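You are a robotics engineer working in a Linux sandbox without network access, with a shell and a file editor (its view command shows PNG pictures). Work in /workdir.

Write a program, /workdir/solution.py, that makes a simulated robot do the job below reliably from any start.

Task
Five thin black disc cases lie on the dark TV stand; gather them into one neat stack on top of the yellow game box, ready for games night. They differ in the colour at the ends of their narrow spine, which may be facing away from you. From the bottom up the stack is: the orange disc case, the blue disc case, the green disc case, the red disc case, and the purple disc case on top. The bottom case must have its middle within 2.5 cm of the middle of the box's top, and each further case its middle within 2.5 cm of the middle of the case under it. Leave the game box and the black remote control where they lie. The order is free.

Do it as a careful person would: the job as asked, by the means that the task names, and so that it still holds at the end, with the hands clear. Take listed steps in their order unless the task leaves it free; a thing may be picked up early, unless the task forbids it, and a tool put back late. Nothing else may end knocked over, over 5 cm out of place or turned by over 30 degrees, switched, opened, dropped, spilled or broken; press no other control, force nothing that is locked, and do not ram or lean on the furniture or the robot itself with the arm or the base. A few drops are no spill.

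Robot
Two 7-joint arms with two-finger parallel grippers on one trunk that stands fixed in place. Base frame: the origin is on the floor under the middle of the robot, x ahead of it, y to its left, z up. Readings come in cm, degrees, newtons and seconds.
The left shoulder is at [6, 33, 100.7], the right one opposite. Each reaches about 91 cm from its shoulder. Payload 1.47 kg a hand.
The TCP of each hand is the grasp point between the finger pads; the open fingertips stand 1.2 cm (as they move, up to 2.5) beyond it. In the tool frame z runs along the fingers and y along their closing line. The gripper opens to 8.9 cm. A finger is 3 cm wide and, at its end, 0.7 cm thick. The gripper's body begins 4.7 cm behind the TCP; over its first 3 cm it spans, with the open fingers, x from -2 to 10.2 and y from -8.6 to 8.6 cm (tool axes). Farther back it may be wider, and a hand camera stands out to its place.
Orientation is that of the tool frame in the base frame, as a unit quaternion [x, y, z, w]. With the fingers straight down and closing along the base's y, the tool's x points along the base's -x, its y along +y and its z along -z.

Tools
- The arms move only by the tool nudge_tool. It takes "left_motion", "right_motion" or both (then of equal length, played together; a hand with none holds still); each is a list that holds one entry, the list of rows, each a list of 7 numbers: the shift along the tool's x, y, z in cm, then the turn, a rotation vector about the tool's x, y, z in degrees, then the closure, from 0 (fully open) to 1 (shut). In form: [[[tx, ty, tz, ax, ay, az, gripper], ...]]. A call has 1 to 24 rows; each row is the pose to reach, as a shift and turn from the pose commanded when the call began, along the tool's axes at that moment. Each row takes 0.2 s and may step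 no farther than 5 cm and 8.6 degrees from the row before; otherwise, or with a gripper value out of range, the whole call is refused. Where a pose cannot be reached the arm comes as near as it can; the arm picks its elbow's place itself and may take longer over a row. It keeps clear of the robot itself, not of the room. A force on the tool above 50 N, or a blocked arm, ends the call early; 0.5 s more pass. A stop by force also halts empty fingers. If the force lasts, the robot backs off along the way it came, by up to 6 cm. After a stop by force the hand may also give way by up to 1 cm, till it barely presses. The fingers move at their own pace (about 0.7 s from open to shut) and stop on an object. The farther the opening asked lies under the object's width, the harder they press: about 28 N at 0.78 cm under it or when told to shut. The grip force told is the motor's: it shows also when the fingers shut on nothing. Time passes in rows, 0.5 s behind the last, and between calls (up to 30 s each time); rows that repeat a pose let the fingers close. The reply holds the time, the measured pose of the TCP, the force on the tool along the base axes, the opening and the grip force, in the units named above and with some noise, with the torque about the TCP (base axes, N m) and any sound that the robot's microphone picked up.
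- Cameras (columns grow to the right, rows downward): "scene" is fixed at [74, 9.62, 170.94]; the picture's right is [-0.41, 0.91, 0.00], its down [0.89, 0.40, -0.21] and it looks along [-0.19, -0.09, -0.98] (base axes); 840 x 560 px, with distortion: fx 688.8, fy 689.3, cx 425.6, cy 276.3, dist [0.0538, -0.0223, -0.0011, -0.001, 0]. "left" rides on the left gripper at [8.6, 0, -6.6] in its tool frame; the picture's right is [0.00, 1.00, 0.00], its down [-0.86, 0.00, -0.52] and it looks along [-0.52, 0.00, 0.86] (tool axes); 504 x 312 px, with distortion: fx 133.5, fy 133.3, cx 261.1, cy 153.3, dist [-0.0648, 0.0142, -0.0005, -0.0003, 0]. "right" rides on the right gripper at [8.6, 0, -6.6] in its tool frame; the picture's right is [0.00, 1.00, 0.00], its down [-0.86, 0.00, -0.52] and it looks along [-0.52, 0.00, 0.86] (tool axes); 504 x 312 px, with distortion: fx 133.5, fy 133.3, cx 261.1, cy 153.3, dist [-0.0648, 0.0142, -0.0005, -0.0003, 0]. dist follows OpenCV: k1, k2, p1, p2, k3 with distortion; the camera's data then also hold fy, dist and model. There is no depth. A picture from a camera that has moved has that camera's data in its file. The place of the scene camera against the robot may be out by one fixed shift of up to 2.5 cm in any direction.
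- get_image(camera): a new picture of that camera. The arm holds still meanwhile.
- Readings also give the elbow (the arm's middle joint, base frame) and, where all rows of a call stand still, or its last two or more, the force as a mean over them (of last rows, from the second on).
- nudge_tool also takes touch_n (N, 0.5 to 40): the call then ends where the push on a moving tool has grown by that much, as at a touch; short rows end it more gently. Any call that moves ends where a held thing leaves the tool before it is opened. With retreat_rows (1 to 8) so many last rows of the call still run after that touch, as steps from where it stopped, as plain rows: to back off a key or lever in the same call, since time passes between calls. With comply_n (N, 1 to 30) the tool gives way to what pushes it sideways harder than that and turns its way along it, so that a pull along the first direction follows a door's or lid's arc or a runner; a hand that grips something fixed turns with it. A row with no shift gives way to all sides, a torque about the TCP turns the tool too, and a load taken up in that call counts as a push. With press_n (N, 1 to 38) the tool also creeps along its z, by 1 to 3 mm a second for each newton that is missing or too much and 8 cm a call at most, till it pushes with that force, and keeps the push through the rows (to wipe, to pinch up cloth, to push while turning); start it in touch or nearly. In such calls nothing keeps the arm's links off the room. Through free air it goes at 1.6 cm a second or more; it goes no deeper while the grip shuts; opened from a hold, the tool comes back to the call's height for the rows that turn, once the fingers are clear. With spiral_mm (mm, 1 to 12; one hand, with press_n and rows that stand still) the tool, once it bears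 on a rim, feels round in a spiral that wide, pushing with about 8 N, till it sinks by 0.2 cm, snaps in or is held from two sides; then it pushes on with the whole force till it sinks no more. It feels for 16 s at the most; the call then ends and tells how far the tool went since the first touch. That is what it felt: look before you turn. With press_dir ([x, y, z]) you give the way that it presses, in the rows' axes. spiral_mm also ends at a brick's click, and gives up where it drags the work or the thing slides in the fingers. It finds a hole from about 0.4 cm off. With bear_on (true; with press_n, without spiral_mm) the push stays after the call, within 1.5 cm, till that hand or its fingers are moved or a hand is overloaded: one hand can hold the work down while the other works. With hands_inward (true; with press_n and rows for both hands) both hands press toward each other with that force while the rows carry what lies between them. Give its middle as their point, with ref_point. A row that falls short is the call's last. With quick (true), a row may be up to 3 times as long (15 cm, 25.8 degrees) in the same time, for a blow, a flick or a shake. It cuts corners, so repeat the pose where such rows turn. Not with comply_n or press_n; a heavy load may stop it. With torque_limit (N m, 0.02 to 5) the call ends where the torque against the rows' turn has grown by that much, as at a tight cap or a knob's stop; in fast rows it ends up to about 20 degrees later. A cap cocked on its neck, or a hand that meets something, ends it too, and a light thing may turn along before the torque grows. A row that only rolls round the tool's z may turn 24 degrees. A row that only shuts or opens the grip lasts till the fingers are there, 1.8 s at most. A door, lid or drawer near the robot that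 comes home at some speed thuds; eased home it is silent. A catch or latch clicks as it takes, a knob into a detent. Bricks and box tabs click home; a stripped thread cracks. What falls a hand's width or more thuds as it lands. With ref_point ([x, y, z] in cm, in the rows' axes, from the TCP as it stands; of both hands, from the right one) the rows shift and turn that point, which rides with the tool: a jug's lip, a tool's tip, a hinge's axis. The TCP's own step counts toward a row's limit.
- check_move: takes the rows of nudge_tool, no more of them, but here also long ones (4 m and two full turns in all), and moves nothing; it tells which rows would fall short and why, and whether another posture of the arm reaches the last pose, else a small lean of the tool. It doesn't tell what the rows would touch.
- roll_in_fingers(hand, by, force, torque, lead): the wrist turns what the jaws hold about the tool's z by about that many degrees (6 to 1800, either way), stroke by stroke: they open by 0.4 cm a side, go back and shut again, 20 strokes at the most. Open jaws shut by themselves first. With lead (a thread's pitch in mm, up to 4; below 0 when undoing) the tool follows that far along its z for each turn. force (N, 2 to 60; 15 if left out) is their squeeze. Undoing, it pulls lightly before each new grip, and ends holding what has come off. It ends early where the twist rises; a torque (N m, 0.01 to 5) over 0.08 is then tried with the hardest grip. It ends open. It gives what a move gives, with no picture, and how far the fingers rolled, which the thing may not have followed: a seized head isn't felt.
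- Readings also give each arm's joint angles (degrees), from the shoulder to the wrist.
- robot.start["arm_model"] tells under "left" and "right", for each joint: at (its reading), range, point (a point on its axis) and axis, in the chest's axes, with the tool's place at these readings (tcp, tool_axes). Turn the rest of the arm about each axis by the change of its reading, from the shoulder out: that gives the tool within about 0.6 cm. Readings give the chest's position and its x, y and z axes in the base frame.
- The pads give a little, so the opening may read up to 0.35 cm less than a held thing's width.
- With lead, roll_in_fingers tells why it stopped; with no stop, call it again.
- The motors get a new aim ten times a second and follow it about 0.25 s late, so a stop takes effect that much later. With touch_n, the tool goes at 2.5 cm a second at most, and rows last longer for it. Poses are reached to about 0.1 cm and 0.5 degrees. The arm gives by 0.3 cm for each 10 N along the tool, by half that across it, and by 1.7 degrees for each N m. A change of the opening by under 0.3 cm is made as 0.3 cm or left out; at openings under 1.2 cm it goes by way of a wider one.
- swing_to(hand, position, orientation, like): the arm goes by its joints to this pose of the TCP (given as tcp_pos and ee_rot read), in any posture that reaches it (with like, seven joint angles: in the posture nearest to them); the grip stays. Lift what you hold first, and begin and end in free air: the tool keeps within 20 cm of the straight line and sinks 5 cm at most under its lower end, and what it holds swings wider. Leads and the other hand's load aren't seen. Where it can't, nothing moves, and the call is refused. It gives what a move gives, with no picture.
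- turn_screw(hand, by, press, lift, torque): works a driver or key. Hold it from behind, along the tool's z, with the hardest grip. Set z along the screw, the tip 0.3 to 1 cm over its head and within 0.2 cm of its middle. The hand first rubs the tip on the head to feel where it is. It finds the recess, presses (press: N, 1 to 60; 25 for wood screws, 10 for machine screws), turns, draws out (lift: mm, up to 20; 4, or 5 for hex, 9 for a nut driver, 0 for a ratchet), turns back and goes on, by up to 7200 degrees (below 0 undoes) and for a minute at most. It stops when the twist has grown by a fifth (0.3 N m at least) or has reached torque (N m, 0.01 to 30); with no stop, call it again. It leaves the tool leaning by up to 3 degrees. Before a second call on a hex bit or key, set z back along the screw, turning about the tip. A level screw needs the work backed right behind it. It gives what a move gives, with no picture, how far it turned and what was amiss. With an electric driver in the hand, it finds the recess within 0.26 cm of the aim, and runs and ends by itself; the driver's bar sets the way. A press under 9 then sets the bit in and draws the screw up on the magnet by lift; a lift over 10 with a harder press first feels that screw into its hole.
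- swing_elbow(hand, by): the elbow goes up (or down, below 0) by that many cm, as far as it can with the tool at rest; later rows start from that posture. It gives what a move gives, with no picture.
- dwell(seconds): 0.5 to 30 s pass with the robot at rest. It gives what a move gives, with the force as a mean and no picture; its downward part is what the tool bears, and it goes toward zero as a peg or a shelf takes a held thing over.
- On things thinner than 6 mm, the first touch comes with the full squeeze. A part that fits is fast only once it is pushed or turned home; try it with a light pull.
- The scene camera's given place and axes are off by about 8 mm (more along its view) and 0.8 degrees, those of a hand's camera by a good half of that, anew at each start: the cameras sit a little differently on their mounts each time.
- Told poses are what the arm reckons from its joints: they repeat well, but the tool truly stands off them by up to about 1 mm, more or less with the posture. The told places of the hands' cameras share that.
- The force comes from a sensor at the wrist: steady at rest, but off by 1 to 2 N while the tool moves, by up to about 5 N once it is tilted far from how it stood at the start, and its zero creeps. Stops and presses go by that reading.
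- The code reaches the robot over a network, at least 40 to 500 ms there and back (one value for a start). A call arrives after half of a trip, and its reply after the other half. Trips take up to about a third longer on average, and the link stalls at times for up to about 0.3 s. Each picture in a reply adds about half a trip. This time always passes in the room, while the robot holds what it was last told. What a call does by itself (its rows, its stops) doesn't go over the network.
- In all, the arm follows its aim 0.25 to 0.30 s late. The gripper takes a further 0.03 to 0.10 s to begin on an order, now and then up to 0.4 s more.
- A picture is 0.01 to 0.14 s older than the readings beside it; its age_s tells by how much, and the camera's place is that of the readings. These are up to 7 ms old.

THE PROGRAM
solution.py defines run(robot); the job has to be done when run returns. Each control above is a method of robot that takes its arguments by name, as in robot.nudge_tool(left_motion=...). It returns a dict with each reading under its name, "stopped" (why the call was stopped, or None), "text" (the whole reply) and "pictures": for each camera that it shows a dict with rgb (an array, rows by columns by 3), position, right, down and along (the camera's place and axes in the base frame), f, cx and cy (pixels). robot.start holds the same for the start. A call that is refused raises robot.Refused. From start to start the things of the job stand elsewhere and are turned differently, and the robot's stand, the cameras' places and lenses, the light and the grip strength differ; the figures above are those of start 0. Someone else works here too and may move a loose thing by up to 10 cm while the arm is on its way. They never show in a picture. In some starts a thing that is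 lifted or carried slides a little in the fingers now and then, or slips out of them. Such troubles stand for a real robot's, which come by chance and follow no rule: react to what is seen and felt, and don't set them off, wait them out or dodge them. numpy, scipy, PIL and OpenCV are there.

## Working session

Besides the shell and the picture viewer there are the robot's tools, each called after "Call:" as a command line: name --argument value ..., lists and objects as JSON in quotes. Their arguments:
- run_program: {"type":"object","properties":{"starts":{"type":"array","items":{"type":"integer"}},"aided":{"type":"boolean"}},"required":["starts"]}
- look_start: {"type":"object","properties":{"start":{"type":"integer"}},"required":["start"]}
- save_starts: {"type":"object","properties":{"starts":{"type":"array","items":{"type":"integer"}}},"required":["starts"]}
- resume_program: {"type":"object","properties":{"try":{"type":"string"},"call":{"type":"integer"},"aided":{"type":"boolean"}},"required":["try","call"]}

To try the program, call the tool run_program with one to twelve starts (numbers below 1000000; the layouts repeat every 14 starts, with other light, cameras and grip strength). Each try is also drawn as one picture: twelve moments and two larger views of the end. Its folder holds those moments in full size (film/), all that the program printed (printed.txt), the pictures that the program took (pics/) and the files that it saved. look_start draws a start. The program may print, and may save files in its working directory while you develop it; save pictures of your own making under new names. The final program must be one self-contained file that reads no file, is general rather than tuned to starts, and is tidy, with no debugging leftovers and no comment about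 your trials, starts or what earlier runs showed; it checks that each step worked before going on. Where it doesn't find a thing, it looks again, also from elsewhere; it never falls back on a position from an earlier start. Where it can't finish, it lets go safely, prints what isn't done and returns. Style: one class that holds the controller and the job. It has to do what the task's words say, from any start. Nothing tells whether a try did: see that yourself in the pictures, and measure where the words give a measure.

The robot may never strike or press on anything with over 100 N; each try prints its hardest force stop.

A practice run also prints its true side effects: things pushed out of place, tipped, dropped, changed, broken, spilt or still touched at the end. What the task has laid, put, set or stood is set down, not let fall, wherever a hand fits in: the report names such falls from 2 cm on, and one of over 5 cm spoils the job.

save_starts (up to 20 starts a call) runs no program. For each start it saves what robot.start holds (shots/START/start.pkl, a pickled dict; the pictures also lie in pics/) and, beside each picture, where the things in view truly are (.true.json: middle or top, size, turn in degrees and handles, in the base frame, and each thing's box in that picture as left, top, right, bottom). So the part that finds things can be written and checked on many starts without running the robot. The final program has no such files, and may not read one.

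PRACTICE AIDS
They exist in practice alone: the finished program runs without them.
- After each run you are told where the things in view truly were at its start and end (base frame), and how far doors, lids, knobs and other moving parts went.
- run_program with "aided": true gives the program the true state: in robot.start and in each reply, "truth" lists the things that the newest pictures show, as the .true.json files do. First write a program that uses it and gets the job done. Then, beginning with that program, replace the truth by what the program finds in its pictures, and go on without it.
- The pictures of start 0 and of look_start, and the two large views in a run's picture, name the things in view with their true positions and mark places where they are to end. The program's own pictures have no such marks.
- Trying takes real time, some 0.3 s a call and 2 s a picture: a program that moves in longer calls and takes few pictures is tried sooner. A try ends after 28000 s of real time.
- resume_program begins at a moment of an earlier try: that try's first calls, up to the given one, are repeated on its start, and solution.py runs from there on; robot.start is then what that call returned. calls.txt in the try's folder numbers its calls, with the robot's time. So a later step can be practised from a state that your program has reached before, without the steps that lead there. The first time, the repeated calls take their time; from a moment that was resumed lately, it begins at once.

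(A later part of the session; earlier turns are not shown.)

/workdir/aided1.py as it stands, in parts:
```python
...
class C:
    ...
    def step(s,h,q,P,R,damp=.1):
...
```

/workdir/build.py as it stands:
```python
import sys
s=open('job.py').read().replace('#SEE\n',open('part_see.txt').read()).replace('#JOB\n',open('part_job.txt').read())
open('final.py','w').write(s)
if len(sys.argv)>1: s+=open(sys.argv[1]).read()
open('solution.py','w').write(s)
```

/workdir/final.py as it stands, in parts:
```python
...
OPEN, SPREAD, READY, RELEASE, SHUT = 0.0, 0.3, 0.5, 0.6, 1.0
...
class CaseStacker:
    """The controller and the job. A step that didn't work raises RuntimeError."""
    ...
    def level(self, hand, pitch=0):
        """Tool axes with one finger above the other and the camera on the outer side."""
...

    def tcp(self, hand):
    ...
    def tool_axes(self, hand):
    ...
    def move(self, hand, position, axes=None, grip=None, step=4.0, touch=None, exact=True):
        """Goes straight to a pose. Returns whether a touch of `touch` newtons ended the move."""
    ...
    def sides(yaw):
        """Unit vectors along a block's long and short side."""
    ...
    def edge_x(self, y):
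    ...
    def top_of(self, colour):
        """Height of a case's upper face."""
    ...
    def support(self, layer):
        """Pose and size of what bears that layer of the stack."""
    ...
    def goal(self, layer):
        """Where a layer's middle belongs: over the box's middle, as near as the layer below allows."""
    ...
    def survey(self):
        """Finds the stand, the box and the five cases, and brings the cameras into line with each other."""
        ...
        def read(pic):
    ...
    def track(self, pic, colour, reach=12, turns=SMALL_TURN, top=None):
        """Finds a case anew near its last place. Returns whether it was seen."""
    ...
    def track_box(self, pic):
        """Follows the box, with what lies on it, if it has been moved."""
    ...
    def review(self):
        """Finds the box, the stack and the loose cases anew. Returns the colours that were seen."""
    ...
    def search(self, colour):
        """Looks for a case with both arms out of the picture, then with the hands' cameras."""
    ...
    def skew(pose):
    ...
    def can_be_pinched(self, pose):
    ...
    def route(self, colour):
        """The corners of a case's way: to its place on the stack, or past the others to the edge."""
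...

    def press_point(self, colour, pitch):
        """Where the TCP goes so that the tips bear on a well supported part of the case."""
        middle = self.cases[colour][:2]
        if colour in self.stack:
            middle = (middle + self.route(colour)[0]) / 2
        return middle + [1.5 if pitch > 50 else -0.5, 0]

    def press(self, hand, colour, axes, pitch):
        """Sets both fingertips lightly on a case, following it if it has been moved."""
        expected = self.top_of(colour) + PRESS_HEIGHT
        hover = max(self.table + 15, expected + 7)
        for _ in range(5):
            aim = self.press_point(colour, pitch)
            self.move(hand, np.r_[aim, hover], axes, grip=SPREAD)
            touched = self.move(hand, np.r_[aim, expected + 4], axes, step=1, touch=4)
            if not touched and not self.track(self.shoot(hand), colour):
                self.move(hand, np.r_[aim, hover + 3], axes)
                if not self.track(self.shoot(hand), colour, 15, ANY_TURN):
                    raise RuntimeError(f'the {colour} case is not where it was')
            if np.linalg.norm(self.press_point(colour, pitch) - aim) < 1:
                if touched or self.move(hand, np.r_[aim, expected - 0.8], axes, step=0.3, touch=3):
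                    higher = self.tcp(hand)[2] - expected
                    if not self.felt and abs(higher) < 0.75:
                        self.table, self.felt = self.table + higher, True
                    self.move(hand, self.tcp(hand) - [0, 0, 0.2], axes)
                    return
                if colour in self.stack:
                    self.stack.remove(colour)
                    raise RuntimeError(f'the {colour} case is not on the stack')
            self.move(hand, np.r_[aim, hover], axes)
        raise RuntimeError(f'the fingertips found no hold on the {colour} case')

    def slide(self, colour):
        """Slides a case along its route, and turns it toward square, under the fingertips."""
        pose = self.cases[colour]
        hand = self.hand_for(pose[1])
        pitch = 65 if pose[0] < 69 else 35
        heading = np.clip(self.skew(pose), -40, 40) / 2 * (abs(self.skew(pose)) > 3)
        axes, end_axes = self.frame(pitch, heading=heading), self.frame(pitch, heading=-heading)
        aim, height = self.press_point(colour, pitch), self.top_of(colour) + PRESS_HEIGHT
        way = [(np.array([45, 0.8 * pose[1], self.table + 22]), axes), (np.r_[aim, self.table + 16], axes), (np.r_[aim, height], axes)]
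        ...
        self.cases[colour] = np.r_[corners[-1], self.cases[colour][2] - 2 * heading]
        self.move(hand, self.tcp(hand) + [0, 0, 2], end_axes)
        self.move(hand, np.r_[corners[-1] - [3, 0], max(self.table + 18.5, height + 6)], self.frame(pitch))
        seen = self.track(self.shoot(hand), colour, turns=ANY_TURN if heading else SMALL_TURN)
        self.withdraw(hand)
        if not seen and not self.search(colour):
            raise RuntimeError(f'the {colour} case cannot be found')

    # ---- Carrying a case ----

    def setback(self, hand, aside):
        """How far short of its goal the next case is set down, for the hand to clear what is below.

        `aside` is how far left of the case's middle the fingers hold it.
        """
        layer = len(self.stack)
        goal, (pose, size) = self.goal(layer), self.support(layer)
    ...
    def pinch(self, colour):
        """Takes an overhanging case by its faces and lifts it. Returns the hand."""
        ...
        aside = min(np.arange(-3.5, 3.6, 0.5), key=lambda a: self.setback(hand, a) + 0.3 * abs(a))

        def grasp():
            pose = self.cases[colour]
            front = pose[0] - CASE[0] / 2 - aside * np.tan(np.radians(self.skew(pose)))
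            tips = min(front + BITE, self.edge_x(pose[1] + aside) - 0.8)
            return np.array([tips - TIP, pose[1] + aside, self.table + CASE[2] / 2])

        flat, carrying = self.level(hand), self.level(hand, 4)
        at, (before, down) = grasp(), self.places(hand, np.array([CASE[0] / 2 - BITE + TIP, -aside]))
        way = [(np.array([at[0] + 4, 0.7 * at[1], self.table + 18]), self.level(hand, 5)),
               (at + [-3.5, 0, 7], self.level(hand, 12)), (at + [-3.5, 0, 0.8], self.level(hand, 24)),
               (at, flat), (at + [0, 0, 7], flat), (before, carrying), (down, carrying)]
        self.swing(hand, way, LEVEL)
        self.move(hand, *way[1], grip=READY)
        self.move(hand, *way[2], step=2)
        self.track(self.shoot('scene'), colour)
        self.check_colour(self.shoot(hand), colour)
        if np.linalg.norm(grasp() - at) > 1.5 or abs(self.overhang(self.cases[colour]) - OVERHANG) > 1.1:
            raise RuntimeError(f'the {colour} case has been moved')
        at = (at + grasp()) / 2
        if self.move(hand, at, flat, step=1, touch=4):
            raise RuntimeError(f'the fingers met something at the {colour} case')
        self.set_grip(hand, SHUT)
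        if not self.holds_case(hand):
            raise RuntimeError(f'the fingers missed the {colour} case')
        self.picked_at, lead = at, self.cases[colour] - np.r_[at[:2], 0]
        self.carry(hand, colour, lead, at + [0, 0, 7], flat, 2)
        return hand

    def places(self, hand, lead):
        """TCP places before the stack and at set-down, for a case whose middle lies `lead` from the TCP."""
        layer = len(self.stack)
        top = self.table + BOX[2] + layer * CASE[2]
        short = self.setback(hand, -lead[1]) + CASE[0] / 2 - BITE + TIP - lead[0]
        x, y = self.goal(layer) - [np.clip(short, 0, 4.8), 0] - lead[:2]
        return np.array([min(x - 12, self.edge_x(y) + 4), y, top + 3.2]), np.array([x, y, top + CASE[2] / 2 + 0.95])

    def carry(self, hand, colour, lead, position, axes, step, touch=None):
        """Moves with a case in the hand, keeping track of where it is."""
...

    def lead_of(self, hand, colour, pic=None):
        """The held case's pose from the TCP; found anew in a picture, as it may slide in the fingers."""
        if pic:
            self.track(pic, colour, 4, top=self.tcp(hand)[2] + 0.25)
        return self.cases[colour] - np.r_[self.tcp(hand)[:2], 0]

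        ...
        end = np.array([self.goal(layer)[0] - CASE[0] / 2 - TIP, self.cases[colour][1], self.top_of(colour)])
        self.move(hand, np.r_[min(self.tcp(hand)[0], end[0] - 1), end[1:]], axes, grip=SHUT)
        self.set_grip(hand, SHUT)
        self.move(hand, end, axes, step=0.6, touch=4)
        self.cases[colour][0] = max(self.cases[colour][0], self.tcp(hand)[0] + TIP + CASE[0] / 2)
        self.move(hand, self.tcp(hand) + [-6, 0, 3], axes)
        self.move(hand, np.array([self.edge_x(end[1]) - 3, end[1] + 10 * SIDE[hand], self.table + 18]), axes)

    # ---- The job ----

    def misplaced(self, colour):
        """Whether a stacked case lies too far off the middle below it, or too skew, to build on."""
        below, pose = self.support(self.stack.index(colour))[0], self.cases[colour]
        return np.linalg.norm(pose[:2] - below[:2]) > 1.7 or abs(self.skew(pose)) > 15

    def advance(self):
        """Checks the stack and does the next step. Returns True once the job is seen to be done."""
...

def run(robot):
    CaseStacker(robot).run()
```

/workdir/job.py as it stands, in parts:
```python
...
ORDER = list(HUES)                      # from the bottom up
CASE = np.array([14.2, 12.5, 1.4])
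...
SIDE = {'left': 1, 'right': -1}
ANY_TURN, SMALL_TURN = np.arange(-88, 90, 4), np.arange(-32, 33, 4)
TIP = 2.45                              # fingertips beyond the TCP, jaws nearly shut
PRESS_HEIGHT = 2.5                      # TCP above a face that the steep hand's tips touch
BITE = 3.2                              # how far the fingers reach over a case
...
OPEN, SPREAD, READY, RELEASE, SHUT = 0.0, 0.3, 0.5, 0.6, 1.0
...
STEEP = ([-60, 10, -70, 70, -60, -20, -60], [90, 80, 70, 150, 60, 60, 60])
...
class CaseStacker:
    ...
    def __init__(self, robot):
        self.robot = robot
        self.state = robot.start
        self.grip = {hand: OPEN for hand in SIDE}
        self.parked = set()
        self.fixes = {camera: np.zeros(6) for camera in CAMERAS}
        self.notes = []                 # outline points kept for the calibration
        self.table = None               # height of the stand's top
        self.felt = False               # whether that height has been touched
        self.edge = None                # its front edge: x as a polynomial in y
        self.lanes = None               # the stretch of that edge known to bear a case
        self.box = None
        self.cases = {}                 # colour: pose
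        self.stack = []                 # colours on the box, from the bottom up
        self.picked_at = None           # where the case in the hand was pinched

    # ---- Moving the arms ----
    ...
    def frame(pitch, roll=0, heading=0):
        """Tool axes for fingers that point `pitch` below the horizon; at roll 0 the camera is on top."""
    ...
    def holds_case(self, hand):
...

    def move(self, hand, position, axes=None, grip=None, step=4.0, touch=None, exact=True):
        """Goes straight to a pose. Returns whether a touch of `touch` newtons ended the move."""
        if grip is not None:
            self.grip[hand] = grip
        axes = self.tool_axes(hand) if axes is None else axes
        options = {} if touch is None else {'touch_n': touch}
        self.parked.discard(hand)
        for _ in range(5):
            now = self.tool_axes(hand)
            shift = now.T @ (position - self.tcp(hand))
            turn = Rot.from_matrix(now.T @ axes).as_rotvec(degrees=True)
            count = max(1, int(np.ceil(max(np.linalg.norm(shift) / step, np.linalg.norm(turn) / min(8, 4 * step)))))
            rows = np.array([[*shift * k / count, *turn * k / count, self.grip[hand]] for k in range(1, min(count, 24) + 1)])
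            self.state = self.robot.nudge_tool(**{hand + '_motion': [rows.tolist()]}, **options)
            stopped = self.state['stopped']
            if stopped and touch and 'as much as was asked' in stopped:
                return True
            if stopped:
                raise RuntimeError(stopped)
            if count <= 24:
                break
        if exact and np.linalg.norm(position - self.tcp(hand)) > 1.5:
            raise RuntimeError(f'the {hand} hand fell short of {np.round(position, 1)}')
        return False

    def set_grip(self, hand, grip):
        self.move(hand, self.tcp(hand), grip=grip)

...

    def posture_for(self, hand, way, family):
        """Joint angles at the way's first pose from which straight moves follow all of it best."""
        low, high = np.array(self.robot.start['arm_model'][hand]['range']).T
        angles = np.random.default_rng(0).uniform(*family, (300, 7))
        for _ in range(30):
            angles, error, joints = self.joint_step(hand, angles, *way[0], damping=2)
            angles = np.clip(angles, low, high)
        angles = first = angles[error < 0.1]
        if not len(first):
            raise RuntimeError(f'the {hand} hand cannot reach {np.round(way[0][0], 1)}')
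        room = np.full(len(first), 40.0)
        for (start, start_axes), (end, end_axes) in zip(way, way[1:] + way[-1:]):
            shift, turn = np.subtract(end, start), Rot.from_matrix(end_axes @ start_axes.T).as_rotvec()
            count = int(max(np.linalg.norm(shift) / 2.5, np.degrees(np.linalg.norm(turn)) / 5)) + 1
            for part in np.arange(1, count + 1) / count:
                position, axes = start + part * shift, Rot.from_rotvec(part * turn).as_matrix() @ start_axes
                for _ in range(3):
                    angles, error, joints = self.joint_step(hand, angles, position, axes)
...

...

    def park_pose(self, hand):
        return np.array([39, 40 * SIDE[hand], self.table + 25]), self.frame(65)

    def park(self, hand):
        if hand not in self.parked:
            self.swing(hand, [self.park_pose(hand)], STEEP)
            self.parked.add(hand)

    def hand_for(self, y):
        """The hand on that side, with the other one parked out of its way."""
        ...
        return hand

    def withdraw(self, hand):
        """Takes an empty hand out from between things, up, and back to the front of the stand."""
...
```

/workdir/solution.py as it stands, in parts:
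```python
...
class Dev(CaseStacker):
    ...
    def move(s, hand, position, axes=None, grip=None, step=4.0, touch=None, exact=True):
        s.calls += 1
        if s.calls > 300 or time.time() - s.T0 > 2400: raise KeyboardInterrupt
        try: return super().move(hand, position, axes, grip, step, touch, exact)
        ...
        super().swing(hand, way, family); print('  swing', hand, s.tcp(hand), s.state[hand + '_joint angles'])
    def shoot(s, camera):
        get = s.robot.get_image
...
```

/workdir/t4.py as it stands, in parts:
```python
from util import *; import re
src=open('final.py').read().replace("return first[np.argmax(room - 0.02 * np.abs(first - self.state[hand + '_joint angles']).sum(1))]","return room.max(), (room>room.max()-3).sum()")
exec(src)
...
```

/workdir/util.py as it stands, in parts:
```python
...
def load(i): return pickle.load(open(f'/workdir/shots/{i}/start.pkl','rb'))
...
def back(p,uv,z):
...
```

```bash
cd /workdir && grep -n "" runs/011_start43/log.txt | tail -60 | cut -c1-220; tail -40 runs/011_start43/calls.txt | cut -c1-200
```

```text
256:    votes [0.   0.   0.   0.   1.38]
257:  318 l [43.31 38.62 69.01] e2.84 [2.2, 1.1, -0.5] gap 4.41  
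258:Setback: the left hand fell short of [46.1 38.6 68.3].
259:  319 l [43.31 38.62 69.01] e0.00 [2.4, 1.0, -0.5] gap 4.41  
260:  320 l [42.94 38.58 69.73] e0.09 [2.3, 0.7, -0.6] gap 4.41  
261:  321 l [42.89 38.62 81.66] e0.09 [2.3, 1.5, -0.3] gap 4.41  
262:  322 l [42.93 35.02 86.54] e0.05 [2.6, 1.4, -0.9] gap 4.41  
263:    box (array([82.35,  4.59, 41.45]), np.float64(0.7777777777777778))
264:    box (array([82.36,  4.57, 41.45]), np.float64(0.8055555555555556))
265:    find scene 1.01+1.00[52.4 38.6  0.6] 0.78+0.50[81.7  5.4  0. ] 0.49+0.19[102.8 -50.   19.4] 0.45+0.17[103.  -40.6  17.5] 0.44+0.25[101.3 -24.  -89.7] 0.41+0.03[104.3 -57.2 -71.8]
266:    find scene 1.01+1.00[82.2  4.8  0. ]
267:    TRACK red True [82.25  4.81  0.03] true [82.3  4.5 73.3] err [-0.05  0.31]
268:  swing left [50.1  27.07 85.58] [101.0, 42.4, -67.4, 161.6, -149.4, 62.7, -57.0]
269:  327 l [42.47 38.65 75.33] e0.09 [2.8, 1.5, -0.5] gap 4.41  
270:  329 l [42.66 38.55 69.11] e0.14 [2.2, 0.9, -0.1] gap 4.41  
271:    find scene 0.98+1.00[52.4 38.6  0.7]
272:    TRACK purple True [52.4  38.62  0.73] true [52.3 38.8 68.3] err [ 0.1  -0.18]
273:    votes [0.  0.  0.  0.  1.3]
274:  330 l [43.33 38.58 68.95] e2.80 [2.3, 1.1, -0.5] gap 4.41  
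275:Setback: the left hand fell short of [46.  38.6 68.3].
276:  331 l [43.35 38.56 68.94] e0.03 [2.3, 0.9, -0.4] gap 4.41  
277:  332 l [42.96 38.59 69.65] e0.09 [2.1, 0.8, -0.6] gap 4.41  
278:  334 l [42.89 38.68 81.66] e0.13 [2.5, 1.9, -0.7] gap 4.41  
279:  335 l [43.04 34.94 86.54] e0.11 [2.7, 1.3, -0.7] gap 4.41  
280:    box (array([82.36,  4.59, 41.45]), np.float64(0.7777777777777778))
281:    box (array([82.36,  4.58, 41.46]), np.float64(0.7777777777777778))
282:    find scene 1.00+0.94[52.4 38.6  0.7] 0.78+0.50[81.7  5.5 -0.1] 0.49+0.19[102.8 -50.   19.4] 0.45+0.14[103.2 -41.1  17.7] 0.43+0.25[101.3 -24.3 -89.8] 0.42+0.08[104.3 -57.2 -71.8]
283:    find scene 1.00+1.00[82.3  4.8 -0. ]
284:    TRACK red True [82.25  4.8  -0.02] true [82.3  4.5 73.3] err [-0.05  0.3 ]
285:  swing left [50.13 26.99 85.66] [101.2, 42.4, -67.7, 161.5, -149.7, 62.5, -56.8]
286:  340 l [42.52 38.7  75.19] e0.14 [2.3, 1.3, -0.6] gap 4.41  
287:  341 l [42.55 38.61 69.15] e0.06 [1.8, 1.0, -0.7] gap 4.41  
288:    find scene 0.97+0.94[52.4 38.6  0.8]
289:    TRACK purple True [52.39 38.62  0.76] true [52.3 38.8 68.3] err [ 0.09 -0.18]
290:    votes [0.   0.   0.   0.   1.32]
291:  343 l [43.32 38.59 69.03] e2.82 [2.2, 1.2, -0.9] gap 4.41  
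292:Setback: the left hand fell short of [46.  38.6 68.3].
293:  344 l [43.31 38.6  69.03] e0.01 [2.3, 1.2, -0.7] gap 4.41  
294:  345 l [42.93 38.67 69.79] e0.08 [2.1, 0.9, -0.4] gap 4.41  
295:  346 l [42.89 38.62 81.58] e0.06 [2.5, 1.6, -0.8] gap 4.41  
296:  348 l [42.87 35.08 86.55] e0.11 [2.7, 1.5, -0.5] gap 4.41  
297:    box (array([82.36,  4.59, 41.4 ]), np.float64(0.8055555555555556))
298:    box (array([82.36,  4.58, 41.45]), np.float64(0.8055555555555556))
299:    find scene 1.01+0.97[52.4 38.6  0.7] 0.78+0.50[81.7  5.5 -0.4] 0.48+0.19[102.8 -50.1  19. ] 0.44+0.14[103.2 -41.1  17.8] 0.44+0.25[101.3 -24.1 -89.7] 0.42+0.03[104.3 -57.2 -71.8]
300:    find scene 1.01+1.00[82.3  4.8 -0.1]
301:    TRACK red True [82.25  4.81 -0.08] true [82.3  4.5 73.3] err [-0.05  0.31]
302:  swing left [50.02 27.09 85.57] [101.2, 42.5, -67.7, 161.7, -149.9, 62.5, -56.9]
303:  354 l [42.64 38.55 75.32] e0.12 [2.4, 1.6, -0.8] gap 4.41  
304:  355 l [42.55 38.61 69.03] e0.06 [2.2, 0.9, -0.4] gap 4.41  
305:    find scene 0.97+0.97[52.4 38.6  0.5]
306:    TRACK purple True [52.41 38.63  0.55] true [52.3 38.8 68.3] err [ 0.11 -0.17]
307:    votes [0.   0.   0.   0.   1.37]
308:  357 l [43.3  38.57 68.87] e2.82 [2.3, 1.3, -0.6] gap 4.41  
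309:Setback: the left hand fell short of [46.1 38.6 68.3].
310:  358 l [43.3  38.57 68.87] e0.00 [2.2, 1.3, -0.4] gap 4.41  
311:  359 l [42.97 38.58 69.65] e0.03 [2.2, 0.9, -0.5] gap 4.41  
312:  361 l [42.96 38.58 81.64] e0.05 [2.7, 1.7, -0.9] gap 4.41  
313:  362 l [42.97 35.02 86.61] e0.03 [2.5, 1.3, -0.5] gap 4.41  
314:  swing left [38.98 39.97 92.6 ] [92.7, 28.5, -131.2, 144.4, -126.1, -47.0, 106.0]
315:Not done: not stacked are purple.
181 316.4 s get_image
182 317.8 s nudge_tool
183 318.8 s nudge_tool
184 319.7 s nudge_tool
185 321.0 s nudge_tool
186 322.1 s nudge_tool
187 322.3 s get_image
188 325.3 s swing_to
189 327.1 s nudge_tool
190 328.6 s nudge_tool
191 328.8 s get_image
192 329.2 s get_image
193 330.5 s nudge_tool
194 331.4 s nudge_tool
195 332.4 s nudge_tool
196 333.7 s nudge_tool
197 334.8 s nudge_tool
198 335.0 s get_image
199 337.8 s swing_to
200 339.5 s nudge_tool
201 341.1 s nudge_tool
202 341.3 s get_image
203 341.7 s get_image
204 343.1 s nudge_tool
205 344.1 s nudge_tool
206 345.0 s nudge_tool
207 346.3 s nudge_tool
208 347.5 s nudge_tool
209 347.7 s get_image
210 351.3 s swing_to
211 353.8 s nudge_tool
212 355.3 s nudge_tool
213 355.5 s get_image
214 356.0 s get_image
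215 357.2 s nudge_tool
216 358.2 s nudge_tool
217 359.1 s nudge_tool
218 360.6 s nudge_tool
219 361.7 s nudge_tool
220 365.6 s swing_to
```

```bash
cd /workdir && cp solution.py sol_prev.py && python3 - <<'E'
s=open('final.py').read()
s=s[:s.index('def run(robot):\n    CaseStacker')]
s+='''
def run(robot):
    np.set_printoptions(precision=2, suppress=True, linewidth=200)
    c=CaseStacker(robot); c.table=67.6; h='left'; c.grip[h]=READY
    print(c.tcp(h), c.state[h+'_joint angles'], robot.start.get('arm_model',{}).get('left',{}).get('range'))
    def rows(way):
        now=c.tool_axes(h); out=[]
        for p,a in way:
            out.append([*(now.T@(np.array(p)-c.tcp(h))), *Rot.from_matrix(now.T@a).as_rotvec(degrees=True), 0.5])
        return np.array(out).tolist()
    at=np.array([46.0,38.6,68.3])
    for name,way in (('direct',[(at,c.level(h))]),('p4',[(at,c.level(h,4))]),('p8',[(at,c.level(h,8))]),('tr first',[(at+[-1,0,0.4],c.level(h,20)),(at,c.level(h,10)),(at,c.level(h))]),('x+.5',[(at+[.5,0,0],c.level(h))])):
        r=robot.check_move(left_motion=[rows(way)]); print(name, r['text'] if 'text' in r else r, [k for k in r])
    try: c.move(h, at, c.level(h), step=1, touch=4)
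    except RuntimeError as e: print(e)
    print(c.state['text'])
'''
open('solution.py','w').write(s)
E
grep -n "" runs/011_start48/calls.txt | sed -n '40,75p' | tr '\n' ';'; sed -n '25,75p' runs/011_start48/log.txt | cut -c1-160
```

```text
40:40 75.3 s nudge_tool;41:41 75.4 s get_image;42:42 77.8 s nudge_tool;43:43 77.9 s get_image;44:44 79.6 s nudge_tool;45:45 80.8 s nudge_tool;46:46 82.2 s nudge_tool;47:47 83.5 s nudge_tool;48:48 84.3 s nudge_tool;49:49 86.0 s nudge_tool;50:50 87.0 s nudge_tool;51:51 89.4 s nudge_tool;52:52 89.5 s get_image;53:53 96.1 s swing_to;54:54 98.1 s nudge_tool;55:55 101.5 s nudge_tool;56:56 101.6 s get_image;57:57 105.5 s nudge_tool;58:58 106.3 s nudge_tool;59:59 107.8 s nudge_tool;60:60 108.8 s nudge_tool;61:61 110.2 s nudge_tool;62:62 110.2 s get_image;63:63 111.2 s nudge_tool;64:64 112.0 s nudge_tool;65:65 116.3 s swing_to;66:66 117.8 s nudge_tool;67:67 119.2 s nudge_tool;68:68 119.2 s get_image;69:69 119.5 s get_image;70:70 121.7 s nudge_tool;71:71 122.9 s nudge_tool;72:72 124.3 s nudge_tool;73:73 126.2 s nudge_tool;74:74 126.2 s get_image;75:75 128.7 s nudge_tool; [0.   0.   0.   0.   1.25]
 [0.   2.77 0.   0.   0.  ]
 [2.87 0.   0.   0.12 0.  ]]
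  swing right [ 38.97 -40.04  92.38] [-74.2, -21.9, 39.9, 142.8, -135.1, -41.0, 114.9]
    box (array([ 80.08,   6.29, 107.9 ]), np.float64(1.0))
    box (array([ 80.07,   6.3 , 107.88]), np.float64(1.0))
    find scene 1.14+1.00[ 63.1 -34.9   0.3] 1.13+0.81[63.   1.8 -0. ] 1.11+1.00[ 63.1 -17.1  -0. ] 1.11+0.94[63.1 38.6  0.2] 1.10+0.94[63.1 20.7  0.2]
  swing left [44.96  1.42 89.32] [-5.9, 3.6, 49.0, 133.1, -39.7, 31.5, 74.6]
  46 l [64.48  1.71 82.33] e0.10 [0.4, -0.6, 0.3] gap 6.19  
  50 l [64.62  1.9  75.23] e0.14 [0.5, -0.3, 0.3] gap 6.19  
    find left 0.78+0.89[62.9  1.5  0.4] 0.42+0.42[67.1  7.7 11.4]
    TRACK orange True [62.94  1.49  0.35] true [63.   1.7 68.3] err [-0.06 -0.21]
  53 l [64.53  1.79 71.57] e1.13 [0.8, -0.8, 0.9] gap 6.19 stopped in row 14 (left hand): the force on the tool changed  
  54 l [64.57  1.77 71.56] e0.20 [0.3, 0.1, 3.4] gap 6.19  
  56 l [59.65  1.75 71.56] e0.07 [1.6, -0.7, 3.3] gap 6.19  
  57 l [59.55  1.78 73.43] e0.17 [0.4, -0.4, 0.3] gap 6.19  
  59 l [54.88  1.45 86.06] e0.14 [0.4, -0.2, 0.4] gap 6.19  
    find left 0.96+1.00[58.1  1.6 -0.4] 0.43+0.31[65.7  3.1 17.7]
    TRACK orange True [58.08  1.58 -0.38] true [58.1  1.7 68.3] err [-0.02 -0.12]
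  61 l [54.89  1.46 86.06] e0.01 [0.4, -0.3, 0.1] gap 6.19  
  61 l [53.11  1.57 86.56] e0.17 [0.4, 0.0, 0.5] gap 6.19  
  swing left [55.73 -1.32 85.64] [36.6, 32.2, 15.0, 125.2, -128.5, 75.8, -113.3]
  68 l [48.23 -1.9  75.38] e0.03 [0.4, -1.3, 0.0] gap 4.47  
  69 l [48.06 -1.98 69.21] e0.16 [0.5, -1.3, 0.3] gap 4.47  
    find scene 0.96+1.00[58.3  1.7 -0.5]
    TRACK orange True [58.28  1.74 -0.5 ] true [58.1  1.7 68.3] err [0.18 0.04]
    votes [1.26 0.   0.   0.03 0.  ]
  72 l [51.85 -1.81 68.36] e0.09 [0.5, -1.3, 0.0] gap 4.47  
  73 l [51.83 -1.83 68.35] e0.03 [0.7, -1.2, 0.1] gap 1.4  
  74 l [51.81 -1.76 75.41] e0.10 [0.5, -1.1, -0.6] gap 1.4  
  75 l [58.96  2.57 75.79] e0.15 [0.5, -1.0, -0.9] gap 1.4  
    box (array([ 80.09,   6.27, 107.84]), np.float64(1.0))
    box (array([ 80.08,   6.26, 107.84]), np.float64(1.0))
    find scene 0.99+0.89[65.4  6.1 -0.6]
    TRACK orange True [65.39  6.06 -0.62] true [65.2  6.1 75.3] err [ 0.19 -0.04]
  78 l [72.9   2.8  75.78] e0.15 [0.8, -1.3, -0.8] gap 1.4  
    find scene 0.89+0.94[79.1  6.3  0. ]
    TRACK orange True [79.1   6.26  0.05] true [79.1  6.3 75.2] err [-0.   -0.04]
  80 l [72.7   2.73 74.35] e0.07 [0.3, -1.1, -0.1] gap 1.4  
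  81 l [72.69  2.73 74.33] e0.02 [0.5, -1.4, -0.1] gap 3.51  
  82 l [67.97  2.74 74.32] e0.02 [0.4, -1.1, 0.0] gap 3.51  
  84 l [67.97  6.27 74.01] e0.08 [0.7, -1.1, 0.1] gap 0.0  
  84 l [67.97  6.27 74.  ] e0.01 [0.7, -1.4, -0.1] gap 0.0  
  86 l [70.5   6.21 74.1 ] e0.03 [0.6, -1.4, 0.3] gap 0.0  
  87 l [64.53  6.2  77.18] e0.09 [0.6, -1.1, -0.2] gap 0.0  
  89 l [52.06 16.12 85.7 ] e0.11 [0.6, -1.2, -0.1] gap 0.0  
The orange case is on the stack.
    box (array([ 80.09,   6.26, 107.88]), np.float64(0.7777777777777778))
    box (array([ 80.08,   6.26, 107.83]), np.float64(0.7777777777777778))
    find scene 1.13+1.00[ 63.2 -34.8   0.3] 1.12+0.92[63.2 38.5  0.1] 1.11+0.97[ 63.2 -17.   -0.1] 1.10+1.00[63.1 20.6  0.3] 1.04+0.50[80.3  6.5 -0.8] 0.41+0.06
    find scene 1.03+1.00[80.1  6.2 -0.1]
```

Call:
resume_program --try "011_start43" --call 192

```text
start 43: the program ran to its end; ended at 329 s after 6 calls; force stops 0; side effects: disc case was dropped, not set down; picture: runs/012_start43/film.png
truly, at the start (base frame, cm): disc case middle [58.0, 1.7, 68.3], turned 90.0 degrees; board game box middle [82.4, 4.2, 70.1], turned 41.0 degrees; disc case middle [58.0, 20.7, 68.3], turned 90.0 degrees; disc case middle [58.0, -17.3, 68.3], turned 90.0 degrees; disc case middle [58.0, -35.3, 68.3], turned -90.0 degrees; disc case middle [58.0, 38.7, 68.3], turned 90.0 degrees; remote control middle [82.0, -25.0, 68.5], turned -90.0 degrees
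truly, at the end (base frame, cm): disc case middle [82.4, 4.6, 73.3], turned -35.0 degrees; board game box middle [82.4, 4.2, 70.1], turned 41.0 degrees; disc case middle [82.0, 4.6, 74.7], turned -21.0 degrees; disc case middle [54.2, -0.3, 68.3], turned 22.0 degrees; disc case middle [58.0, -35.3, 68.3], turned -90.0 degrees; disc case middle [52.3, 38.8, 68.3], turned 0.0 degrees; tablet middle [69.8, 35.4, 51.4], turned -87.0 degrees; backup battery test button middle [62.9, 33.8, 41.5], slid to -0.0 (shut 0.0, open 0.3); backup battery power button middle [62.9, 28.8, 41.5], slid to -0.0 (shut 0.0, open 0.3); backup battery middle [76.5, 35.8, 43.4], turned -90.0 degrees; tablet cable middle [54.6, 18.2, 33.3]
truly, parts that move: backup battery test button slides from 0 (shut) to 3 (open) mm: -0 at the start, -0 to -0 on the way, -0 at the end; backup battery power button slides from 0 (shut) to 3 (open) mm: -0 at the start, -0 to -0 on the way, -0 at the end
[42.61 38.55 69.07] [70.6, 70.1, -37.9, 161.0, -157.2, 81.1, -33.2] [[-175.0, 175.0], [-116.0, 118.0], [-175.0, 175.0], [-3.0, 181.0], [-175.0, 175.0], [-95.0, 178.0], [-175.0, 175.0]]
direct left hand would fall short: row 1 (row 1: the arm would meet the robot's body; short by 2.7 cm and 18.0 degrees; another posture of the arm reaches the last pose) ['stopped', 'text', 'left hand would fall short', 'pictures']
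p4 every row is in reach ['stopped', 'text', 'every row is in reach', 'pictures']
p8 every row is in reach ['stopped', 'text', 'every row is in reach', 'pictures']
tr first every row is in reach ['stopped', 'text', 'every row is in reach', 'pictures']
x+.5 left hand would fall short: row 1 (row 1: the arm would meet the robot's body; short by 3.1 cm and 18.0 degrees; another posture of the arm reaches the last pose) ['stopped', 'text', 'left hand would fall short', 'pictures']
the left hand fell short of [46.  38.6 68.3]
time_s: 329.0
left_tcp_pos: [43.38, 38.58, 68.92]
left_ee_rot: [0.572, 0.575, 0.412, 0.415]
left_force: [2.3, 1.2, -0.5]
left_torque: [-0.04, 0.04, -0.17]
left_finger_gap: 4.41
left_grip_force: 0.0
left_joint angles: [67.9, 73.1, -33.8, 158.3, -149.7, 85.9, -34.5]
left_elbow: [19.71, 7.02, 104.99]
left hand out of reach, approached as far as the arm can: row 2 (row 2: the arm would meet the robot's body; short by 0.4 cm and 2.0 degrees)
right_tcp_pos: [39.0, -40.02, 92.61]
right_ee_rot: [0.976, 0.001, 0.217, 0.0]
right_force: [-0.2, 0.6, -0.3]
right_torque: [-0.1, -0.07, -0.05]
right_finger_gap: 0.0
right_grip_force: 22.9
right_joint angles: [92.8, 28.2, -131.3, 144.3, -126.4, -46.9, 106.0]
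right_elbow: [9.4, -22.01, 128.09]
left joints allow a turn about the tool's z of: [10.0, -10.0]
chest position: [0.01, -0.02, 100.72]
chest axes: [[1.0, 0.0, 0.0], [0.0, 1.0, 0.0], [0.0, 0.0, 1.0]]
```

```bash
cd /workdir && cat t4.py | head -30; python3 - <<'E'
import json,glob,os
seen={}
for d in sorted(glob.glob('shots/*'),key=lambda p:int(os.path.basename(p))):
    n=int(os.path.basename(d))
    if n%14 in seen: continue
    f=glob.glob(d+'/**/*scene*.true.json',recursive=True)[0]
    T=json.load(open(f)); T=T if isinstance(T,list) else T.get('things',T)
    seen[n%14]=1
    print(n%14,[(t['name'][:5],t.get('centre') or t.get('middle'),t.get('turn') or t.get('yaw') or t.get('turned')) for t in T if t['name'][:5] in('board','remot')], [t['centre'][:2] for t in T if t['name']=='disc case'][:1])
E
```

```text
from util import *; import re
src=open('final.py').read().replace("return first[np.argmax(room - 0.02 * np.abs(first - self.state[hand + '_joint angles']).sum(1))]","return room.max(), (room>room.max()-3).sum()")
exec(src)
class R: start=load(0)
S=CaseStacker(R()); S.table=67.6; A=np.array
def way(h,edge,y,bx,by,k,sx,sy,sz,sp,back,mp,lp):
    at=A([edge-4.2+3.2-2.45,y,68.3]); L=lambda p:S.level(h,p); top=72.6+1.4*k
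    x=bx-3.9-6.35
    return [(A([at[0]+sx,sy*y,67.6+sz]),L(sp)),(at+[-back,0,7],L(mp)),(at+[-back,0,.8],L(lp)),(at,L(0)),(at+[0,0,7],L(0)),(A([min(x-12,edge+4),by,top+3.2]),L(4)),(A([x,by,top+1.65]),L(4))]
for P in [(0,.7,19,26,3.6,26,26),(0,.7,15.4,20,3,20,20),(4,.8,18,10,3,15,20),(4,.8,18,5,3,12,20),(6,.8,18,10,3.3,14,23),(4,.6,18,10,3.3,14,23),(4,1,18,10,3.3,14,23)]:
    o=[]
    for h,edge,y,bx,by,k in [('left',50,43.7,75,11,4),('left',50,38.7,81,6,4),('left',50,33.7,75,-1,4),('left',50,20.7,81,6,1),('right',50,-40.3,75,0,3),('right',50,-35.3,82,6,3),('right',50,-30.3,82,11,3),('right',50,-17,82,6,2),('right',55,-35.3,87.5,6,3),('left',55,1.7,87.5,3,0)]:
        o.append('%5.1f/%3d'%S.posture_for(h,way(h,edge,y,bx,by,k,*P),LEVEL))
    print(P,' '.join(o),flush=True)
0 [('board', [84.0, 3.5, 70.1], 117.0), ('remot', [87.0, -25.0, 68.5], -90.0)] [[63.0, 1.7]]
1 [('board', [82.4, 4.2, 70.1], 41.0), ('remot', [82.0, -25.0, 68.5], -90.0)] [[58.0, 1.7]]
2 [('board', [75.6, 3.4, 70.1], 68.0), ('remot', [82.0, -25.0, 68.5], -90.0)] [[58.0, 1.7]]
3 [('board', [79.0, -2.0, 70.1], 142.0), ('remot', [82.0, -30.0, 68.5], -90.0)] [[58.0, -3.2]]
4 [('board', [81.3, 6.2, 70.1], -132.0)] [[58.0, 1.8]]
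5 [('board', [80.8, -1.2, 70.1], 104.0), ('remot', [87.0, -30.0, 68.5], -90.0)] [[63.0, -3.3]]
6 [('board', [80.1, 6.3, 70.1], -72.0)] [[63.0, 1.7]]
7 [('board', [87.5, 9.2, 70.1], 63.0), ('remot', [82.0, -20.0, 68.5], -90.0)] [[58.0, 6.7]]
8 [('board', [77.4, 4.0, 70.1], 67.0)] [[58.0, 1.8]]
9 [('board', [79.6, 1.1, 70.1], -76.0), ('remot', [82.0, -30.0, 68.5], -90.0)] [[58.0, -3.3]]
10 [('board', [81.7, 11.2, 70.1], 74.0), ('remot', [87.0, -20.0, 68.5], -90.0)] [[63.0, 6.7]]
11 [('board', [74.3, -0.3, 70.1], -93.0), ('remot', [82.0, -30.0, 68.5], -90.0)] [[58.0, -3.3]]
12 [('board', [81.4, -0.3, 70.1], -78.0)] [[63.0, -3.3]]
13 [('board', [76.8, 3.1, 70.1], 78.0), ('remot', [82.0, -25.0, 68.5], -90.0)] [[58.0, 1.7]]
```

```bash
cd /workdir && python3 - <<'E'
def rep(f, a, b):
    s=open(f).read(); assert s.count(a)==1, (f, a, s.count(a)); open(f,'w').write(s.replace(a,b))
def between(f, a, b, new):
    s=open(f).read(); i=s.index(a); j=s.index(b,i) if b else len(s); open(f,'w').write(s[:i]+new+s[j:])
J,P='job.py','part_job.txt'
rep(J,"""        self.picked_at = None           # where the case in the hand was pinched
""","""        self.picked_at = None           # where the latest case was pinched
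        self.centrings = dict.fromkeys(ORDER, 0)
""")
between(J,"    def move(self","    def set_grip",'''    def offset(self, hand, position, axes):
        """A pose as a shift and a turn in the tool's present axes."""
        now = self.tool_axes(hand)
        return now.T @ (position - self.tcp(hand)), Rot.from_matrix(now.T @ axes).as_rotvec(degrees=True)

    def move(self, hand, position, axes=None, grip=None, step=4.0, touch=None, exact=True):
        """Goes straight to a pose. Returns whether a touch of `touch` newtons ended the move."""
        if grip is not None:
            self.grip[hand] = grip
        axes = self.tool_axes(hand) if axes is None else axes
        options = {} if touch is None else {'touch_n': touch}
        self.parked.discard(hand)
        for _ in range(5):
            shift, turn = self.offset(hand, position, axes)
            count = max(1, int(np.ceil(max(np.linalg.norm(shift) / step, np.linalg.norm(turn) / min(8, 4 * step)))))
            rows = np.array([[*shift * k / count, *turn * k / count, self.grip[hand]] for k in range(1, count + 1)])
            self.state = self.robot.nudge_tool(**{hand + '_motion': [rows[:24].tolist()]}, **options)
            stopped = self.state['stopped']
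            if stopped and touch and 'as much as was asked' in stopped:
                return True
            if stopped:
                raise RuntimeError(stopped)
            if count <= 24:
                break
        if exact and np.linalg.norm(position - self.tcp(hand)) > 1.5:
            raise RuntimeError(f'the {hand} hand fell short of {np.round(position, 1)}')
        return False

''')
rep(J,'''    def posture_for(self, hand, way, family):
        """Joint angles at the way's first pose from which straight moves follow all of it best."""''','''    def postures_for(self, hand, way, family):
        """Up to three unlike postures at the way's first pose from which straight moves follow it best."""''')
between(J,"        return first[np.argmax(room","    def park_pose",'''        postures = []
        for k in np.argsort(0.02 * np.abs(first - self.state[hand + '_joint angles']).sum(1) - room):
            if not postures or room[k] > 0 and np.abs(first[k] - postures).max(1).min() > 25:
                postures.append(first[k])
        return postures[:3]

    def in_reach(self, hand, way):
        """Whether the robot's own check finds that the arm can follow a way from its present posture."""
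        rows = [np.r_[(*self.offset(hand, *pose), self.grip[hand])].tolist() for pose in way]
        return 'fall short' not in self.robot.check_move(**{hand + '_motion': [rows]})['text']

    def swing(self, hand, way, family):
        """Goes by the joints to the way's first pose, in a posture that suits the rest of it."""
        position, axes = way[0]
        target = {'position': np.array(position, float).tolist(), 'orientation': Rot.from_matrix(axes).as_quat().tolist()}
        postures = self.postures_for(hand, way, family)
        self.parked.discard(hand)
        for like in postures + postures[:1]:
            try:
                self.state = self.robot.swing_to(hand=hand, like=like.tolist(), **target)
            except self.robot.Refused:
                continue
            if self.state['stopped']:
                raise RuntimeError(self.state['stopped'])
            if len(way) == 1 or self.in_reach(hand, way[1:]):
                break
        if np.linalg.norm(position - self.tcp(hand)) > 1.5:
            self.state = self.robot.swing_to(hand=hand, **target)

''')
between(J,"    def park_pose","    def hand_for",'''    def park(self, hand):
        if hand not in self.parked:
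            self.swing(hand, [(np.array([39, 40 * SIDE[hand], self.table + 25]), self.frame(65))], STEEP)
            self.parked.add(hand)

''')

between(P,"    def press_point","    # ---- Carrying",'''    def press_point(self, colour, pitch):
        """Where the TCP goes so that the tips bear on a well supported part of the case."""
        middle = self.cases[colour][:2]
        if colour in self.stack:
            middle = (middle + self.route(colour)[0]) / 2
        return middle + [1.5 if pitch > 50 else -2, 0]

    def press(self, hand, colour, axes, pitch):
        """Sets both fingertips lightly on a case, following a loose one if it has been moved."""
        expected = self.top_of(colour) + PRESS_HEIGHT
        hover = max(self.table + 15, expected + 5)
        for _ in range(5):
            aim = self.press_point(colour, pitch)
            self.move(hand, np.r_[aim, hover], axes, grip=SPREAD)
            touched = self.move(hand, np.r_[aim, expected + 4], axes, step=1, touch=4)
            if not touched and colour not in self.stack and not self.track(self.shoot(hand), colour):
                self.move(hand, np.r_[aim, hover + 3], axes)
                if not self.track(self.shoot(hand), colour, 15, ANY_TURN) and pitch > 50:
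                    raise RuntimeError(f'the {colour} case is not where it was')
            if np.linalg.norm(self.press_point(colour, pitch) - aim) < 1:
                if touched or self.move(hand, np.r_[aim, expected - 0.8], axes, step=0.3, touch=3):
                    higher = self.tcp(hand)[2] - expected
                    if not self.felt and pitch > 50 and abs(higher) < 0.75:
                        self.table, self.felt = self.table + higher, True
                    self.move(hand, self.tcp(hand) - [0, 0, 0.2], axes)
                    return
                if colour in self.stack:
                    self.stack.remove(colour)
                    raise RuntimeError(f'the {colour} case is not on the stack')
            self.move(hand, np.r_[aim, hover], axes)
        raise RuntimeError(f'the fingertips found no hold on the {colour} case')

    def slide(self, colour):
        """Slides a case along its route, and turns it toward square, under the fingertips."""
        pose = self.cases[colour]
        hand = self.hand_for(pose[1])
        pitch = 65 if pose[0] < 69 else 35 if pose[0] < 80 else 20
        heading = np.clip(self.skew(pose), -40, 40) / 2 * (abs(self.skew(pose)) > 3)
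        axes, end_axes = self.frame(pitch, heading=heading), self.frame(pitch, heading=-heading)
        aim, height = self.press_point(colour, pitch), self.top_of(colour) + PRESS_HEIGHT
        way = [(np.array([45 if pitch > 50 else 55, 0.8 * pose[1], self.table + 22]), axes),
               (np.r_[aim, max(self.table + 15, height + 5)], axes), (np.r_[aim, height], axes)]
        way += [(np.r_[corner + aim - pose[:2], height], end_axes) for corner in self.route(colour)]
        self.swing(hand, way + [(way[-1][0] + [-3, 0, 6], end_axes)], STEEP)
        self.press(hand, colour, axes, pitch)

        corners = self.route(colour)
        lever = (self.tcp(hand)[:2] - self.cases[colour][:2]) @ self.sides(-2 * heading)
        for corner in corners:
            self.move(hand, np.r_[corner + lever, self.tcp(hand)[2]], end_axes, step=1.5)
        self.cases[colour] = np.r_[corners[-1], self.cases[colour][2] - 2 * heading]
        self.move(hand, self.tcp(hand) + [0, 0, 2], end_axes)
        self.move(hand, np.r_[corners[-1] - [3 if pitch > 50 else 9, 0], self.table + 18.5], self.frame(pitch))
        seen = colour in self.stack or self.track(self.shoot(hand), colour, turns=ANY_TURN if heading else SMALL_TURN)
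        self.withdraw(hand)
        if not seen and not self.search(colour):
            raise RuntimeError(f'the {colour} case cannot be found')

''')
rep(P,'''        flat, carrying = self.level(hand), self.level(hand, 4)
''','''        flat, carrying, entering = self.level(hand), self.level(hand, 4), self.level(hand, 16)
''')
rep(P,'''               (at, flat), (at + [0, 0, 7], flat), (before, carrying), (down, carrying)]''',
'''               (at + [-1, 0, 0.4], entering), (at, flat), (at + [0, 0, 7], flat), (before, carrying), (down, carrying)]''')
rep(P,'''        if self.move(hand, at, flat, step=1, touch=4):
''','''        if self.move(hand, at + [-1, 0, 0.4], entering, step=1, touch=4) or self.move(hand, at, flat, step=1, touch=4):
''')
rep(P,'''        x, y = self.goal(layer) - [np.clip(short, 0, 4.8), 0] - lead[:2]
''','''        below, size = self.support(layer)
        borne = np.min(size[:2] / 2 / (np.abs(self.sides(below[2])[:, 0]) + 1e-6))
        x, y = self.goal(layer) - [np.clip(short, 0, borne - 2.3), 0] - lead[:2]
''')
between(P,"    def lead_of","    # ---- The job",'''    def lead_of(self, hand, colour, pic=None, reach=4):
        """The held case's pose from the TCP; found anew in a picture, as it may slide in the fingers."""
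        last = self.cases[colour]
        if pic and self.track(pic, colour, reach, top=self.tcp(hand)[2] + 0.25):
            if np.linalg.norm(self.cases[colour][:2] - last[:2]) > reach:
                self.cases[colour] = last
        return self.cases[colour] - np.r_[self.tcp(hand)[:2], 0]

    def set_down(self, hand, colour):
        """Lowers the held case onto the stack, a little short of its place."""
        axes = self.level(hand, 4)
        lead = self.lead_of(hand, colour)
        self.carry(hand, colour, lead, self.places(hand, lead)[0], axes, 3)
        pic = self.shoot('scene')
        self.track_box(pic)
        for below in self.stack[-1:]:
            if self.track(pic, below, 8) and self.misplaced(below, 2.3):
                raise RuntimeError(f'the {below} case has been moved')
        lead = self.lead_of(hand, colour, pic)
        self.carry(hand, colour, lead, self.places(hand, lead)[1] + [0, 0, 1.5], axes, 2)
        slid = self.lead_of(hand, colour, self.shoot('scene'), 1.8)
        if np.linalg.norm(slid[:2] - lead[:2]) > 0.5:
            lead = slid
            self.carry(hand, colour, lead, self.places(hand, lead)[1] + [0, 0, 1.5], axes, 1)
        self.carry(hand, colour, lead, self.places(hand, lead)[1], axes, 0.3, touch=3)

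    def let_go(self, hand, colour):
        """Opens, takes the lower finger down off the case, backs out and shuts on nothing."""
        axes = self.level(hand, 4)
        self.set_grip(hand, RELEASE)
        self.stack.append(colour)
        if self.move(hand, self.tcp(hand) - [0, 0, 0.7], axes, step=0.2, touch=3):
            self.move(hand, self.tcp(hand) + [0, 0, 0.2], axes)
        self.move(hand, self.tcp(hand) - [BITE + 2, 0, 0], axes, step=1.5)
        self.move(hand, self.tcp(hand) + [0, 0, 0.5], axes)
        self.set_grip(hand, SHUT)
        if self.holds_case(hand):
            raise RuntimeError(f'the {self.stack.pop()} case has come back with the fingers')

    def push_flush(self, hand, colour):
        """Pushes the top case home by its near side with shut fingertips."""
        axes, layer = self.level(hand, 10), len(self.stack) - 1
        end = np.array([self.goal(layer)[0] - CASE[0] / 2 - TIP, self.cases[colour][1], self.top_of(colour)])
        self.move(hand, np.r_[min(self.tcp(hand)[0], end[0] - 1), end[1:]], axes)
        self.move(hand, end, axes, step=0.6, touch=4)
        self.cases[colour][0] = max(self.cases[colour][0], self.tcp(hand)[0] + TIP + CASE[0] / 2)
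        self.move(hand, self.tcp(hand) + [-6, 0, 3], axes)
        self.move(hand, np.array([self.edge_x(end[1]) - 3, end[1] + 10 * SIDE[hand], self.table + 18]), axes)

''')
between(P,"    def misplaced",None,'''    def misplaced(self, colour, by):
        """Whether a stacked case's middle lies farther than that off the middle below it."""
        return np.linalg.norm(self.cases[colour][:2] - self.support(self.stack.index(colour))[0][:2]) > by

    def needs_centring(self, colour):
        untidy = self.misplaced(colour, 1.7) or abs(self.skew(self.cases[colour])) > 15
        return self.misplaced(colour, 2.2) or untidy and self.centrings[colour] < 3

    def advance(self):
        """Checks the stack and does the next step. Returns True once the job is seen to be done."""
        seen = self.review()
        for colour in self.stack[-1:]:
            if colour not in seen and not self.search(colour):
                raise RuntimeError(f'the {colour} case cannot be found')
            if self.needs_centring(colour):
                print(f'Centring the {colour} case.')
                self.centrings[colour] += 1
                self.slide(colour)
                return False
        if len(self.stack) == len(ORDER):
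            return True
        colour = ORDER[len(self.stack)]
        if colour not in seen and not self.search(colour):
            if np.linalg.norm(self.cases[colour][:2] - self.box[:2]) > 10:
                raise RuntimeError(f'the {colour} case cannot be found')
            self.stack.append(colour)       # it may have fallen on the stack: the touch in slide() tells
            self.track(self.shoot('scene'), colour, 8, ANY_TURN)
            self.slide(colour)
            return False
        for _ in range(6):
            if self.can_be_pinched(self.cases[colour]):
                hand = self.pinch(colour)
                self.set_down(hand, colour)
                self.let_go(hand, colour)
                self.push_flush(hand, colour)
                print(f'The {colour} case is on the stack.')
                return False
            self.slide(colour)
        raise RuntimeError(f'the {colour} case would not slide to the edge')

    def recover(self):
        """Puts a held case back where it was taken, and draws the hands back."""
        for hand in sorted(set(SIDE) - self.parked):
            if self.holds_case(hand):
                above = np.r_[self.picked_at[:2], max(self.tcp(hand)[2] + 1, self.picked_at[2] + 7)]
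                self.move(hand, np.r_[self.tcp(hand)[:2], above[2]], self.level(hand), step=2)
                self.move(hand, above, step=3)
                self.move(hand, self.picked_at, step=0.8, touch=4)
            self.set_grip(hand, READY)
            if self.edge is not None:
                self.withdraw(hand)

    def run(self):
        troubles = (RuntimeError, self.robot.Refused)
        done, setbacks = False, 0
        for _ in range(30):
            try:
                if setbacks:
                    self.recover()
                if not self.cases:
                    self.survey()
                done, setbacks = self.advance(), 0
            except troubles as trouble:
                print(f'Setback: {trouble}.')
                setbacks += 1
            if done or setbacks == 5:
                break
        try:
            if setbacks:
                self.recover()
            for hand in SIDE if self.cases else ():
                self.park(hand)
        except troubles as trouble:
            print(f'The hands could not be parked: {trouble}.')
        left = ORDER[len(self.stack):]
        if done:
            print('Done: all five cases are stacked on the box.')
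        elif left:
            print(f"Not done: not stacked are {', '.join(left)}.")
        else:
            print('Not done: the top case is not seen in its place.')
''')
rep('dev.txt',"""    def shoot(s, camera):""","""    def in_reach(s, hand, way):
        rows = [np.r_[(*s.offset(hand, *pose), s.grip[hand])].tolist() for pose in way]
        t = s.robot.check_move(**{hand + '_motion': [rows]})['text']
        if 'fall short' in t: print('Chk', hand, s.tcp(hand), s.state[hand + '_joint angles'], t[:150])
        return 'fall short' not in t
    def shoot(s, camera):""")
rep('dev.txt',"'Cen')","'Cen', 'Chk', 'Hoo')")
rep('dev.txt',"s.calls > 300 or time.time() - s.T0 > 2400","s.calls > 400 or time.time() - s.T0 > 3600")
E
python3 build.py dev.txt && cat > t5.py <<'E'
from util import *
src=open('final.py').read().replace("        return postures[:3]","        return room.max(), len(postures)")
exec(src)
class R: start=load(0)
S=CaseStacker(R()); S.table=67.6; A=np.array
for x in (69,74,79.9,80,84,87.5,90):
  for y in (0.1,9):
    o=[]
    for pitch in (35,20,14):
      for k in (1,5):
        ax=S.frame(pitch); h=72.6+1.4*k+2.5; aim=A([x-2,y])
        way=[(A([55,.8*y,89.6]),ax),(np.r_[aim,max(82.6,h+5)],ax),(np.r_[aim,h],ax),(np.r_[aim+[1.5,-1.5],h],ax)]
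        o.append('%6.1f/%d'%S.postures_for('left',way,STEEP))
    print(x,y,*o,flush=True)
E
python3 t5.py
```

```text
69 0.1   40.0/20   40.0/21   34.9/15   38.0/16   30.0/10   33.1/10
69 9   40.0/23   40.0/24   26.4/11   30.1/11   22.4/9   25.0/11
74 0.1   40.0/20   40.0/21   34.8/17   37.2/17   30.2/10   31.9/11
74 9   40.0/24   40.0/24   27.1/11   29.9/12   22.5/10   24.8/11
79.9 0.1   39.9/17   39.9/17   35.0/13   37.2/13   30.2/11   31.8/11
79.9 9   40.0/19   40.0/20   27.7/11   29.9/14   21.9/11   24.4/11
80 0.1   39.8/17   39.9/17   35.0/13   37.2/13   30.2/11   31.8/11
80 9   40.0/19   40.0/19   27.7/11   30.0/14   21.9/11   24.4/11
84 0.1   38.6/17   39.4/17   36.4/13   38.2/13   30.4/11   31.9/11
84 9   39.9/18   39.9/18   27.8/10   31.0/13   22.4/9   24.5/11
87.5 0.1 -157.7/1    8.6/3  -89.9/1   29.6/14  -87.3/1   31.8/11
87.5 9   38.9/18   39.5/19   29.8/11   32.0/11   23.6/9   25.4/10
90 0.1 -338.5/1 -238.9/1 -279.4/1 -155.8/1 -284.5/1 -154.2/1
90 9    4.5/1   36.0/18   15.4/7   33.1/11   18.3/7   25.4/10
```

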